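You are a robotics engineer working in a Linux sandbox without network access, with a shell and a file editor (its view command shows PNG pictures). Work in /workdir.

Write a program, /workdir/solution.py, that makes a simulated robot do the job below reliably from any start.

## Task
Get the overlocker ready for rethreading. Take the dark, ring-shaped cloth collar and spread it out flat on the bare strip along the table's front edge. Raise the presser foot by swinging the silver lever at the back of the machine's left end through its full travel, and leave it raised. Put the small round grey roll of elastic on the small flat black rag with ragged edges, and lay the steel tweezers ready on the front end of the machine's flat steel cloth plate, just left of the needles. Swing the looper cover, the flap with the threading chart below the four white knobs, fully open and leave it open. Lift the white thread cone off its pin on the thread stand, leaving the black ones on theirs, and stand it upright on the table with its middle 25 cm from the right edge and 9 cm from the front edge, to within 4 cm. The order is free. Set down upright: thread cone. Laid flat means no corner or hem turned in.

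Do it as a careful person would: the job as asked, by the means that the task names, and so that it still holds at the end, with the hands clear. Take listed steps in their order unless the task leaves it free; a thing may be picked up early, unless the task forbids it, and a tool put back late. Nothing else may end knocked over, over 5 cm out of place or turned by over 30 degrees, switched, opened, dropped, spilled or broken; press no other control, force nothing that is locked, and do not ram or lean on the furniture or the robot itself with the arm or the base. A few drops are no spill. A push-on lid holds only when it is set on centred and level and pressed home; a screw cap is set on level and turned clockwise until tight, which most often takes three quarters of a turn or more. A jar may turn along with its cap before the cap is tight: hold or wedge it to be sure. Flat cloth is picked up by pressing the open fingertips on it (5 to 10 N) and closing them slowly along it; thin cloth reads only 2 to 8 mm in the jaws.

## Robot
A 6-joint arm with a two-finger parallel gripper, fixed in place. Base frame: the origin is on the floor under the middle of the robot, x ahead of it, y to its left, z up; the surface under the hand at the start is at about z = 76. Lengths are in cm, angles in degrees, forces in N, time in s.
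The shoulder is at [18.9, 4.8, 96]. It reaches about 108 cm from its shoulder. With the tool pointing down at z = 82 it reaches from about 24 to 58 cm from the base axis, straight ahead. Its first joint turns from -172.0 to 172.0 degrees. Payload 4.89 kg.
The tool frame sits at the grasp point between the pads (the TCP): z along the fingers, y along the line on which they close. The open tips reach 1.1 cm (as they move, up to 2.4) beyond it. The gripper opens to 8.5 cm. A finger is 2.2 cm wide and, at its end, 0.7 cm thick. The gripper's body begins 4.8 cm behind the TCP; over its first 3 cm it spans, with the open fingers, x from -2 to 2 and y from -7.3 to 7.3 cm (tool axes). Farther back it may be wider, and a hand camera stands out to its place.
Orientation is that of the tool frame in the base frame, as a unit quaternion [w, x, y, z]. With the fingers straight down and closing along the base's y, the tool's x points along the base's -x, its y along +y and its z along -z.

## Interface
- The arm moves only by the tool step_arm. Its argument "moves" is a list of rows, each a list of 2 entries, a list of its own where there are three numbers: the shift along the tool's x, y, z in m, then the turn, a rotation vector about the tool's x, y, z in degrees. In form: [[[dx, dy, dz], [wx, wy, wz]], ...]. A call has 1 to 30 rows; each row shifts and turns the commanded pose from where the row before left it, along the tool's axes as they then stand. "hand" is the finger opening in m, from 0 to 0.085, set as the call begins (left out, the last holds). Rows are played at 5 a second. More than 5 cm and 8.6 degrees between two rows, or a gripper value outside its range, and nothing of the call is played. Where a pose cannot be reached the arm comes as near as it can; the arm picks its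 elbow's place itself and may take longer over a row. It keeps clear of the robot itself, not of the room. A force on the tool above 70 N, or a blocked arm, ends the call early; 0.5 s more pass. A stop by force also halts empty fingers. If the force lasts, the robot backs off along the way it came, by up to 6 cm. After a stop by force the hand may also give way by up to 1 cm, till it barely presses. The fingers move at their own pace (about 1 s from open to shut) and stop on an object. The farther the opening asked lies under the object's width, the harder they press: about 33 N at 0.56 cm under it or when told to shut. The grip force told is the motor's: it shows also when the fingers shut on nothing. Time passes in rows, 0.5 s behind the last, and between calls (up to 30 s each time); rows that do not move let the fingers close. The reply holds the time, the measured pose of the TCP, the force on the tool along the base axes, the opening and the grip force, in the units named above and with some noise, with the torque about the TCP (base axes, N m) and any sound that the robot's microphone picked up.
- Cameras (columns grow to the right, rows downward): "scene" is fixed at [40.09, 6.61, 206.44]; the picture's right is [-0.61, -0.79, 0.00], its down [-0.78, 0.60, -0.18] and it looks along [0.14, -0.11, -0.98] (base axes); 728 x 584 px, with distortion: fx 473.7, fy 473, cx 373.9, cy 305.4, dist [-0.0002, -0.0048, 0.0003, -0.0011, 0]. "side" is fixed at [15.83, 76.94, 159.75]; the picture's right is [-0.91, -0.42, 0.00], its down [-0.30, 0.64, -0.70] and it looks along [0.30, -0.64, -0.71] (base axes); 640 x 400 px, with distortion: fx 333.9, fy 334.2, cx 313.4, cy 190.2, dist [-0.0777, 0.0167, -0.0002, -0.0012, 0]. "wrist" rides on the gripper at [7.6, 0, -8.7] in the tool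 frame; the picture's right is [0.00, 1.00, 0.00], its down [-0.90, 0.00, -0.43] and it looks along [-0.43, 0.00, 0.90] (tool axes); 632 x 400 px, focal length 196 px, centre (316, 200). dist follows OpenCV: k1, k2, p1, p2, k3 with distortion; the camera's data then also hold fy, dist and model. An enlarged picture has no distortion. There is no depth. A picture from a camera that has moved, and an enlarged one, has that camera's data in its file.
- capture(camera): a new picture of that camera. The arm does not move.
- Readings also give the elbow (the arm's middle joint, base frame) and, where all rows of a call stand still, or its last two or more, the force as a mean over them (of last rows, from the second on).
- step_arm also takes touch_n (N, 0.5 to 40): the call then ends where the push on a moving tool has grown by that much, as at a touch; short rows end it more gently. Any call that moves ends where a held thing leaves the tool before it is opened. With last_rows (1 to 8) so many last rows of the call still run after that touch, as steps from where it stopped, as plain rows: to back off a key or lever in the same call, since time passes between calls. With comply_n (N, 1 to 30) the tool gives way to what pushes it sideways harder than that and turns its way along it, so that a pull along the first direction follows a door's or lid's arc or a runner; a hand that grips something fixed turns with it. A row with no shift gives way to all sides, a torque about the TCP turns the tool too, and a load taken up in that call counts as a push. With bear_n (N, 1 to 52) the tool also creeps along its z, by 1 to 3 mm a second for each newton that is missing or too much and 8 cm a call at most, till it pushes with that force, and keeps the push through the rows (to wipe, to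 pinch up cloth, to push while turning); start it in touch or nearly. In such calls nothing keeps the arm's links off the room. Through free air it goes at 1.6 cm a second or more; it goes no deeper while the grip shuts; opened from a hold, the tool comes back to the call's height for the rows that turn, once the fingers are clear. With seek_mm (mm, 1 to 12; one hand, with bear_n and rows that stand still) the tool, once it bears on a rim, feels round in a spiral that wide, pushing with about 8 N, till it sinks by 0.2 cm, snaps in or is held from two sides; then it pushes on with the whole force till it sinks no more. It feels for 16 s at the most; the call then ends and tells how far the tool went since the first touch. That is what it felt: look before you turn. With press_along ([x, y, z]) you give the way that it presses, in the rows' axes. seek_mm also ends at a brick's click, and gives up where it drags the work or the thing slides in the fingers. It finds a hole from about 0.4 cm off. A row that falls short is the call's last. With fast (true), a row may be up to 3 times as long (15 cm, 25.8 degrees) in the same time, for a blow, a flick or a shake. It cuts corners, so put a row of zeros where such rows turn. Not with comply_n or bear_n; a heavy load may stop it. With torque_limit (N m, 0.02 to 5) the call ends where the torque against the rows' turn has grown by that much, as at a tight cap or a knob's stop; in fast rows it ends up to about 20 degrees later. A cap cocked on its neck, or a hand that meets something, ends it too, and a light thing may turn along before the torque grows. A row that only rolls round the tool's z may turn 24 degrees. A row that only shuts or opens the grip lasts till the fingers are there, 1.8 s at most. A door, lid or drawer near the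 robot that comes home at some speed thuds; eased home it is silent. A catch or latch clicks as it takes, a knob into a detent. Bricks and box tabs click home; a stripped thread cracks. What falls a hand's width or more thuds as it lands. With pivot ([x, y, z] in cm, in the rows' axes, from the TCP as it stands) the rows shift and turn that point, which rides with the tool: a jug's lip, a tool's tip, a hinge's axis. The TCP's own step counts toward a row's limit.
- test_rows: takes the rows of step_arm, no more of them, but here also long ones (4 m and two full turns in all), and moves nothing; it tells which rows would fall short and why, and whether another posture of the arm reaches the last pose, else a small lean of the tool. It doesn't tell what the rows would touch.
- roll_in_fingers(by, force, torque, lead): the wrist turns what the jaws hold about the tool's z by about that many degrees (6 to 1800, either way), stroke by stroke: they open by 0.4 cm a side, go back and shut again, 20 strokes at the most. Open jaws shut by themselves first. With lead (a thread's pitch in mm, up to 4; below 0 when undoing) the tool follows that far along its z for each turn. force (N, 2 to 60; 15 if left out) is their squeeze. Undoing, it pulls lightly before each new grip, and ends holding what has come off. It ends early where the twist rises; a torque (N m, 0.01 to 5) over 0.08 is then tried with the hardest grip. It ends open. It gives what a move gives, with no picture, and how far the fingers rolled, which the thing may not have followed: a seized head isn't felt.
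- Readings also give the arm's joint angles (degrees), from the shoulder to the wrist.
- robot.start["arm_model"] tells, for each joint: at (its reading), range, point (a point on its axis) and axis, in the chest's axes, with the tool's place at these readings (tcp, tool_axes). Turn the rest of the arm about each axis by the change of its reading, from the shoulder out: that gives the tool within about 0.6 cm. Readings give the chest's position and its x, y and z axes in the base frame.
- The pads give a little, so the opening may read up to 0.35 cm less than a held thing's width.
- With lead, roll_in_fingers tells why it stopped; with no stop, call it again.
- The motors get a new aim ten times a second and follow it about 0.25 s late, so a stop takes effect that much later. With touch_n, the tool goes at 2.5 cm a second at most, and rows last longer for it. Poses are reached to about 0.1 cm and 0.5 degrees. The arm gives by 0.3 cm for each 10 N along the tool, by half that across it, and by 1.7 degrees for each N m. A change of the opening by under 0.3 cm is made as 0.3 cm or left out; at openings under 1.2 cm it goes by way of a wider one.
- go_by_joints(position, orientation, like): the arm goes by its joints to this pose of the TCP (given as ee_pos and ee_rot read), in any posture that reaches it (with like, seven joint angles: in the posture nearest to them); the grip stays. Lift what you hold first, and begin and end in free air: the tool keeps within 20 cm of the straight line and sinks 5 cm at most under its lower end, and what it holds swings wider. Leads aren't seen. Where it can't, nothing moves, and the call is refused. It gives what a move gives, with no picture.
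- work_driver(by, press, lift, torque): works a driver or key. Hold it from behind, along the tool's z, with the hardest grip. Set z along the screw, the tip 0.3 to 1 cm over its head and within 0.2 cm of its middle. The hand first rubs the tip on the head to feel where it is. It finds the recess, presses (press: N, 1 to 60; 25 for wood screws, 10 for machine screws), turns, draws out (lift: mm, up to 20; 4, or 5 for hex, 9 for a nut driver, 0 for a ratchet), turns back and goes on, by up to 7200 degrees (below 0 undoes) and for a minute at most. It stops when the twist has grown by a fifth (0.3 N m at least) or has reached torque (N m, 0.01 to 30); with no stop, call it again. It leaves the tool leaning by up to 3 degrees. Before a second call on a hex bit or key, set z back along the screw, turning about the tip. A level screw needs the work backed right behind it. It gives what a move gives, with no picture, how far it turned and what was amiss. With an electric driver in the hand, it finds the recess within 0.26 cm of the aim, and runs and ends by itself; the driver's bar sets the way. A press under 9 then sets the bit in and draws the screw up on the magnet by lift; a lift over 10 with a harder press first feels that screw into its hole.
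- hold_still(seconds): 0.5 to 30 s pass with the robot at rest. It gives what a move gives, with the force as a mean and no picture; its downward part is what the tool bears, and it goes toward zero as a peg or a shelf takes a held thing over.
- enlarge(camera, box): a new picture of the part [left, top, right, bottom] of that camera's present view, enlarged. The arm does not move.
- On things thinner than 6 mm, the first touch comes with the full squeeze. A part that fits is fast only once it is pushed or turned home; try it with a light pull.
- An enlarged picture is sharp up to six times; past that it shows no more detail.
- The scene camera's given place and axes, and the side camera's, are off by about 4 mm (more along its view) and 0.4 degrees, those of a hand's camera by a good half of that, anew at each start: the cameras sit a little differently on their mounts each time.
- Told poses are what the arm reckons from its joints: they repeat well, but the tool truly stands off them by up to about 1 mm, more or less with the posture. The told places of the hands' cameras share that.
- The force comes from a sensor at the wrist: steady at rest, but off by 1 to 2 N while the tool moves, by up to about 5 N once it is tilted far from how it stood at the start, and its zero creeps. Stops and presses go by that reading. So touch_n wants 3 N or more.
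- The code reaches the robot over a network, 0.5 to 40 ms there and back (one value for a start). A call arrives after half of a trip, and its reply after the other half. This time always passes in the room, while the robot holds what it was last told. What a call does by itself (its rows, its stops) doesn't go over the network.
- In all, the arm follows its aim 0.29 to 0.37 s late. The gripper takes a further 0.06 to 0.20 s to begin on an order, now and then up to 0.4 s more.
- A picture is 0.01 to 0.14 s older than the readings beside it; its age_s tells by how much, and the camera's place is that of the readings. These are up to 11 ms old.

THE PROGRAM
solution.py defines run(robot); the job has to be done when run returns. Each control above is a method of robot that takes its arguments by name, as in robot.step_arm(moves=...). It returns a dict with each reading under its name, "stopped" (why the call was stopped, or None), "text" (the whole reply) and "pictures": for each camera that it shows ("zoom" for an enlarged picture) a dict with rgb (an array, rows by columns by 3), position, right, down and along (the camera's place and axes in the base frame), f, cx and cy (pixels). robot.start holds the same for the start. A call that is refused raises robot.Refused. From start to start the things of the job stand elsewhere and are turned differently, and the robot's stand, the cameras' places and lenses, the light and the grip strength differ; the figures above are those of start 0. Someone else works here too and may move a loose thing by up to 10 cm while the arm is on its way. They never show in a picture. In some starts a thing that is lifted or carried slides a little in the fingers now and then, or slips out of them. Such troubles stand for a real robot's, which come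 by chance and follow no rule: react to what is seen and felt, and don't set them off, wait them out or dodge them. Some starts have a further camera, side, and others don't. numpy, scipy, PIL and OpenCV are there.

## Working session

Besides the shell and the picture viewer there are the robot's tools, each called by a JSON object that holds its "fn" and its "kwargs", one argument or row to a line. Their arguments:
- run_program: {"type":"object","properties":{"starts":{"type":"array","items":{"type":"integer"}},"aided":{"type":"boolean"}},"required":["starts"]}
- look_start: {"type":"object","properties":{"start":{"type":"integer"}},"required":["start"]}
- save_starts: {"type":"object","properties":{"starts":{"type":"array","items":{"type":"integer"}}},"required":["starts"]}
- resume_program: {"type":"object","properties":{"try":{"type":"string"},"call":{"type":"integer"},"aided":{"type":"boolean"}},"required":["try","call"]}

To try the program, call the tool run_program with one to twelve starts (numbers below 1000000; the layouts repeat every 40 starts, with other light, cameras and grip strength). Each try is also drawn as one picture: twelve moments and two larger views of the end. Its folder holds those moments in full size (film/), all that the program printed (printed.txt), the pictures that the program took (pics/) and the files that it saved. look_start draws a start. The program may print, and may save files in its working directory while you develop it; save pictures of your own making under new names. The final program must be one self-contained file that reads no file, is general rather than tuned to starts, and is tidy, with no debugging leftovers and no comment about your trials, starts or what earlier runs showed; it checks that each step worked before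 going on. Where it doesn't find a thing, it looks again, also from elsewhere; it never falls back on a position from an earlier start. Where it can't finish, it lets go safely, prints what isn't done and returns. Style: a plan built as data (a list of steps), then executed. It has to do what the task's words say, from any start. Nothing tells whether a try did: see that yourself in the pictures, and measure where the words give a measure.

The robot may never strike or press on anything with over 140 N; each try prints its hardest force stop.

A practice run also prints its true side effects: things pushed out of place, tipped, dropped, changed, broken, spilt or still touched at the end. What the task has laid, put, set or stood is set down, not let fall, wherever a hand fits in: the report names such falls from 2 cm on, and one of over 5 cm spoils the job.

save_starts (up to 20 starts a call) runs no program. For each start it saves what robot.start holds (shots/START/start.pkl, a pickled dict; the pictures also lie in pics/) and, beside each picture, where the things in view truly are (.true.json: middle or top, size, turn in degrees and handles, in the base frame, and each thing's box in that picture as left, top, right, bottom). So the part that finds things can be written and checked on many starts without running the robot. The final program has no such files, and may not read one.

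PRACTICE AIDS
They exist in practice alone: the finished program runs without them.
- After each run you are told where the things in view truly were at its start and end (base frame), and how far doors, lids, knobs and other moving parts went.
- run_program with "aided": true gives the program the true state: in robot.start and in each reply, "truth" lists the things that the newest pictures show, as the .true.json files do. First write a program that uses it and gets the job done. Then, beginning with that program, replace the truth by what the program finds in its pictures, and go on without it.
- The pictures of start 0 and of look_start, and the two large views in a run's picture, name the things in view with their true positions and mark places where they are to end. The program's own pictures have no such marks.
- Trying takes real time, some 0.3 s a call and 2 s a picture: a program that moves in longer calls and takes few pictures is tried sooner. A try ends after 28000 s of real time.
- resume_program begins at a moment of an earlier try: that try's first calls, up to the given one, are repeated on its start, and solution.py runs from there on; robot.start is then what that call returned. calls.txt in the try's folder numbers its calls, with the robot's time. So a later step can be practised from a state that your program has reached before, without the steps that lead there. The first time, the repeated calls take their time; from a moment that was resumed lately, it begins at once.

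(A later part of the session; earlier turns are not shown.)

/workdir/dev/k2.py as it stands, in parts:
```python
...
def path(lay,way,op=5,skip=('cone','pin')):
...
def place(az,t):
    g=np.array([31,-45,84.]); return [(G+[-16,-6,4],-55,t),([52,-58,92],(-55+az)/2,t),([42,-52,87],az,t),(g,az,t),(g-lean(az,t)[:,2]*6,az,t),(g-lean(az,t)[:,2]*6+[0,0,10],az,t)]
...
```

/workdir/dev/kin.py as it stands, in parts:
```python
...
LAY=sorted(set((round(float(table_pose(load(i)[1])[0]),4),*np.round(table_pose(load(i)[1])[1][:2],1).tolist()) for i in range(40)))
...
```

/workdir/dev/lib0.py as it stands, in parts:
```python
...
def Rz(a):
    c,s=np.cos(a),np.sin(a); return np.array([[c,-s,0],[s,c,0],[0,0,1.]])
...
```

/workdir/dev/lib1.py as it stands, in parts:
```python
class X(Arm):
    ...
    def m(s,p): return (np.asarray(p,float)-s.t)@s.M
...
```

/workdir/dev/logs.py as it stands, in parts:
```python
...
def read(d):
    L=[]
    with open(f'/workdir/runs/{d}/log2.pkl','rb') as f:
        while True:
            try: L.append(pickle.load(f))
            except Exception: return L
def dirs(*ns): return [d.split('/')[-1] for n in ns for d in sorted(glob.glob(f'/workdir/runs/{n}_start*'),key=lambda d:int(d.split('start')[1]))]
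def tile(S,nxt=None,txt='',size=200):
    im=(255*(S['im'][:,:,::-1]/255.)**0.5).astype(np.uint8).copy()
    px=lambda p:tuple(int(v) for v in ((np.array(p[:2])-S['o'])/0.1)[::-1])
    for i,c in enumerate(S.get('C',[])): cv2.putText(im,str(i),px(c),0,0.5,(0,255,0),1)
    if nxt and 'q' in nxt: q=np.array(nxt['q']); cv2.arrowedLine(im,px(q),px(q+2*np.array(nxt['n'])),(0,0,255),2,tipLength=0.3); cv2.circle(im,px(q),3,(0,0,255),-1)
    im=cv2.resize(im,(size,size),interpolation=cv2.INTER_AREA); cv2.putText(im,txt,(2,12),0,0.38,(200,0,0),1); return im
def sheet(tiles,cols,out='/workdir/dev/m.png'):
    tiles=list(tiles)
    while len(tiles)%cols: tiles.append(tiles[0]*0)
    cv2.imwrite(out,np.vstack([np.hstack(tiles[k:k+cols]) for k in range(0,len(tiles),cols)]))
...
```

View /workdir/dev/m.png

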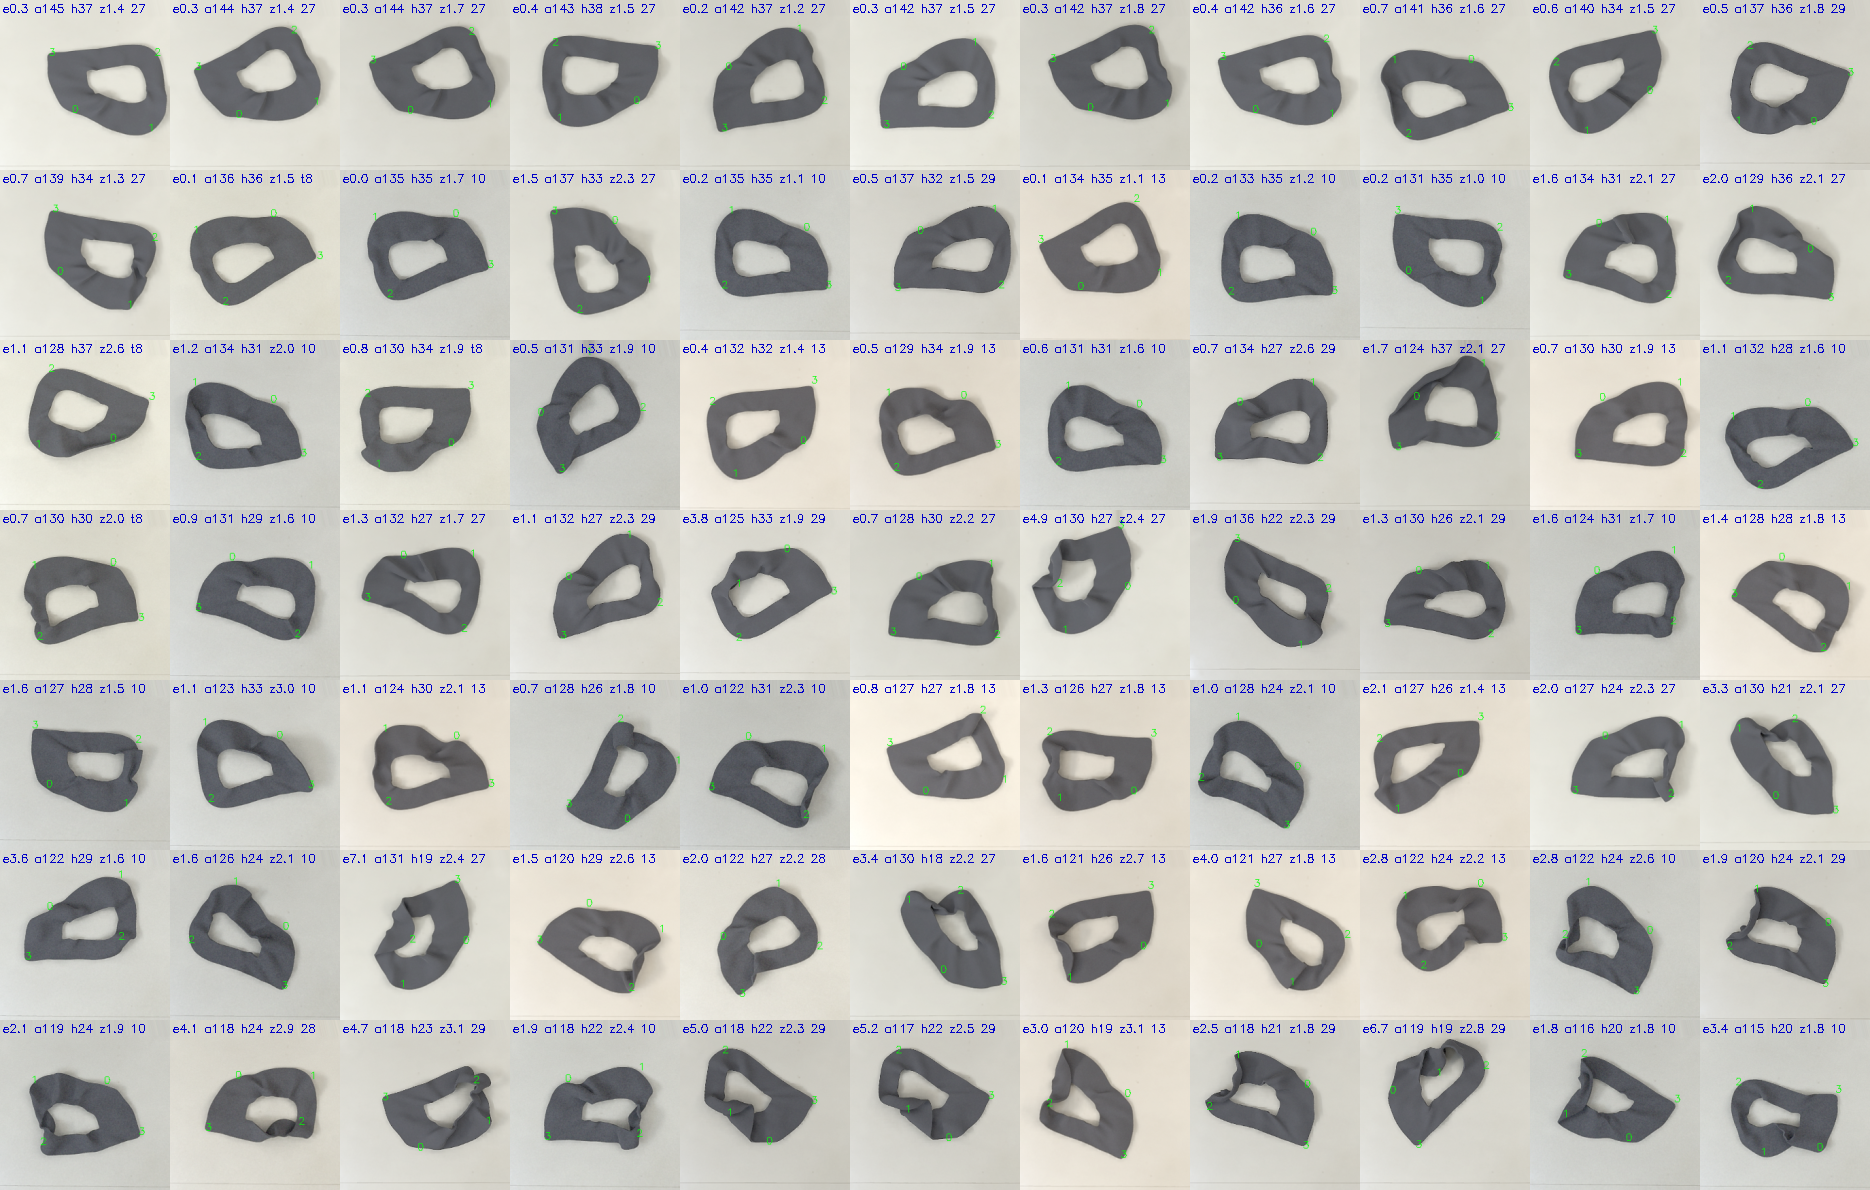

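```bash
cd /workdir/dev; cat > k4.py <<'E'
from k2 import *
for lay in LAY:
    a,tx,ty=lay; j=(np.array([6,0,0])-[tx,ty,0])@Rz(a); b=np.degrees(np.arctan2(-45-j[1],31-j[0]))
    for t in (67,):
        ok=[(az,)+path(lay,place(az,t)) for az in range(-120,121,10)]
        print(np.round(j[:2]),'d %.0f b %.0f'%(np.hypot(31-j[0],-45-j[1]),b),'|',' '.join('%d:%s/%.0f'%(az,m[0],c[0]) for az,m,c,h in ok if m[0]>0 and c[0]>1))
E
python k4.py; grep -h "would fall\|in reach" ../runs/021_start3/log.txt | cut -c1-900
```

```text
[ 6. 20.] d 70 b -69 | -120:16/3 -110:26/2 -100:34/2 -90:27/1 -80:24/1 -70:23/1 -60:27/2 -50:32/3 -40:24/4 -30:16/6 -20:11/8 -10:11/9 0:11/10 10:11/10 20:11/10 30:11/10
[ 6. 10.] d 60 b -66 | -120:13/3 -110:22/2 -100:25/2 -90:17/1 -80:11/1 -70:9/1 -60:12/2 -50:16/3 -40:18/4 -30:14/6 -20:11/8 -10:11/9 0:11/10 10:11/10 20:11/10 30:11/10 40:11/9 50:10/9 60:7/9
[6. 0.] d 51 b -61 | -120:8/4 -110:16/3 -100:17/2 -90:6/2 -40:1/4 -30:5/6 -20:11/8 -10:11/9 0:11/10 10:11/10 20:11/10 30:11/10 40:12/9 50:10/9 60:7/9 70:4/9 80:1/9
[  6. -10.] d 43 b -54 | -120:4/5 -110:8/4 -100:9/2 -10:6/9 0:11/10 10:11/10 20:11/10 30:11/10 40:11/9 50:10/9 60:7/9 70:4/9 80:1/9
[  6. -20.] d 35 b -45 | -120:3/5 -110:3/8 -100:4/4 10:7/10 20:11/10 30:11/10 40:11/9 50:9/9 60:6/9 70:4/9 80:2/9
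[  6. -30.] d 29 b -31 | -120:3/5 -110:3/9 -100:3/9 30:6/10 40:9/9 50:8/9 60:6/9 70:4/9 80:3/9 90:1/9
[1. 5.] d 58 b -59 | -120:8/5 -110:16/3 -100:27/2 -90:19/2 -80:11/1 -70:6/1 -60:6/2 -50:11/3 -40:13/4 -30:16/5 -20:12/7 -10:11/8 0:11/10 10:11/10 20:11/10 30:11/10 40:11/9 50:11/9 60:9/9 70:5/9
[ 1. -5.] d 50 b -53 | -120:4/5 -110:9/4 -100:18/2 -90:13/2 -80:1/2 -20:4/7 -10:11/8 0:11/9 10:11/10 20:11/10 30:11/10 40:11/9 50:12/9 60:9/9 70:6/9 80:3/9
[  1. -15.] d 42 b -45 | -120:3/5 -110:4/7 -100:8/4 -90:8/2 0:5/9 10:11/10 20:11/10 30:11/10 40:11/9 50:11/9 60:9/9 70:6/9 80:4/9 90:1/9
[  4. -24.] d 34 b -38 | -120:3/5 -110:3/9 -100:3/7 10:1/10 20:8/10 30:11/10 40:11/9 50:10/9 60:7/9 70:5/9 80:3/9 90:1/9
[4. 6.] d 57 b -62 | -120:10/4 -110:19/3 -100:25/2 -90:15/2 -80:7/1 -70:3/1 -60:5/2 -50:10/3 -40:12/4 -30:14/6 -20:11/7 -10:11/9 0:11/10 10:11/10 20:11/10 30:11/10 40:11/9 50:11/9 60:8/9 70:4/9
{'stopped': None, 'text': 'would fall short: row 2 (row 2: joint 2 at its end (1 is at the shoulder); short by 66.0 cm and 0.0 degrees; no clear posture reaches the last pose from here)', 'would fall short': 'row 2 (row 2: joint 2 at its end (1 is at the shoulder); short by 66.0 cm and 0.0 degrees; no clear posture reaches the last pose from here)', 'truth': [{'name': 'collar', 'centre': [10.4, 41.4, 76.4], 'corners': [[17.6, 43.5, 76.3], [3.4, 47.9, 76.1], [1.5, 42.3, 76.4], [14.4, 35.5, 76.1]], 'top_z': 78.1, 'own_corners': [[4.1, 42.8, 77.7], [11.3, 35.0, 76.1], [17.6, 43.5, 76.3], [3.4, 47.9, 76.1]], 'lies_open': 1.0}, {'name': 'sewing table front', 'top': [38.5, 11.7, 76.0], 'size': [114.0, 25.0], 'yaw': -45.0}, {'name': 'foot lifter lever', 'centre': [70.1, 47.3, 92.6], 'handles': [[68.8, 48.7, 91.0]], 'moves': 'turns', 'axis': [-0.71, -0.71, 0.0], 'pivot': [72.1, 45.3, 95.0], 'now
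{'stopped': None, 'text': 'every row is in reach', 'every row is in reach': '', 'truth': [{'name': 'collar', 'centre': [10.4, 41.4, 76.4], 'corners': [[17.6, 43.5, 76.3], [3.4, 47.9, 76.1], [1.5, 42.3, 76.4], [14.4, 35.5, 76.1]], 'top_z': 78.1, 'own_corners': [[4.1, 42.8, 77.7], [11.3, 35.0, 76.1], [17.6, 43.5, 76.3], [3.4, 47.9, 76.1]], 'lies_open': 1.0}, {'name': 'sewing table front', 'top': [38.5, 11.7, 76.0], 'size': [114.0, 25.0], 'yaw': -45.0}, {'name': 'foot lifter lever', 'centre': [70.1, 47.3, 92.6], 'handles': [[68.8, 48.7, 91.0]], 'moves': 'turns', 'axis': [-0.71, -0.71, 0.0], 'pivot': [72.1, 45.3, 95.0], 'now': 40.0, 'shut_open': [0.0, 40.0]}, {'name': 'elastic roll', 'centre': [83.1, 2.1, 76.7], 'size': [4.0, 4.0, 1.2], 'yaw': -63.0, 'tilt': 0, 'foot_top_z': [76.1, 77.3]}, {'name': 'rag', 'centre': [83.1, 2.2, 76.1], 'corners': [[92.4, 0.8, 76.1], [81.0, 10.2, 76.1], [75.5, 
```

```bash
cd /workdir/dev; cat > t_grip.py <<'E'
from logs import *
from scipy import ndimage
def rim(mask,step=0.1):
    c=max(cv2.findContours(mask.astype(np.uint8),cv2.RETR_EXTERNAL,cv2.CHAIN_APPROX_NONE)[0],key=len)[:,0,::-1].astype(float)
    s=ndimage.gaussian_filter1d(c,12,axis=0,mode='wrap'); t=np.roll(s,-3,0)-np.roll(s,3,0); n=np.c_[t[:,1],-t[:,0]]; n/=np.linalg.norm(n,axis=1)[:,None]
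    n*=np.sign(np.sum(n*(c-c.mean(0))))
    return c,n
def grip(mask):
    c,n=rim(mask); whole=ndimage.binary_fill_holes(mask); hole=whole&~mask
    mid=np.argwhere(mask).mean(0); thick=ndimage.distance_transform_edt(mask)
    bulk=np.average(np.argwhere(mask),axis=0,weights=thick[mask]**3)
    d=(np.argwhere(hole).mean(0) if hole.sum()>300 else mid)-bulk; d/=np.linalg.norm(d)
    r=c-mid; r/=np.linalg.norm(r,axis=1)[:,None]
    i=np.argmax(r@d)
    return c[i]*0.1,(n[i]+r[i])/np.linalg.norm(n[i]+r[i])
A=[]
for d in dirs('020'):
    for a,S in read(d):
        m=S['m'].astype(bool); S['hole']=(ndimage.binary_fill_holes(m).sum()-m.sum())*0.01; A.append(S)
A.sort(key=lambda S:-(S['area']+S['hole']))
T=[]
for S in A[::6][:66]:
    q,n=grip(S['m'].astype(bool)); T.append(tile(S,dict(q=q+S['o']-1.2*n,n=n),txt='e%.1f a%.0f h%.0f'%(S['err'],S['area'],S['hole']),size=170))
sheet(T,11)
E
python t_grip.py
```

```text
(no output)
```

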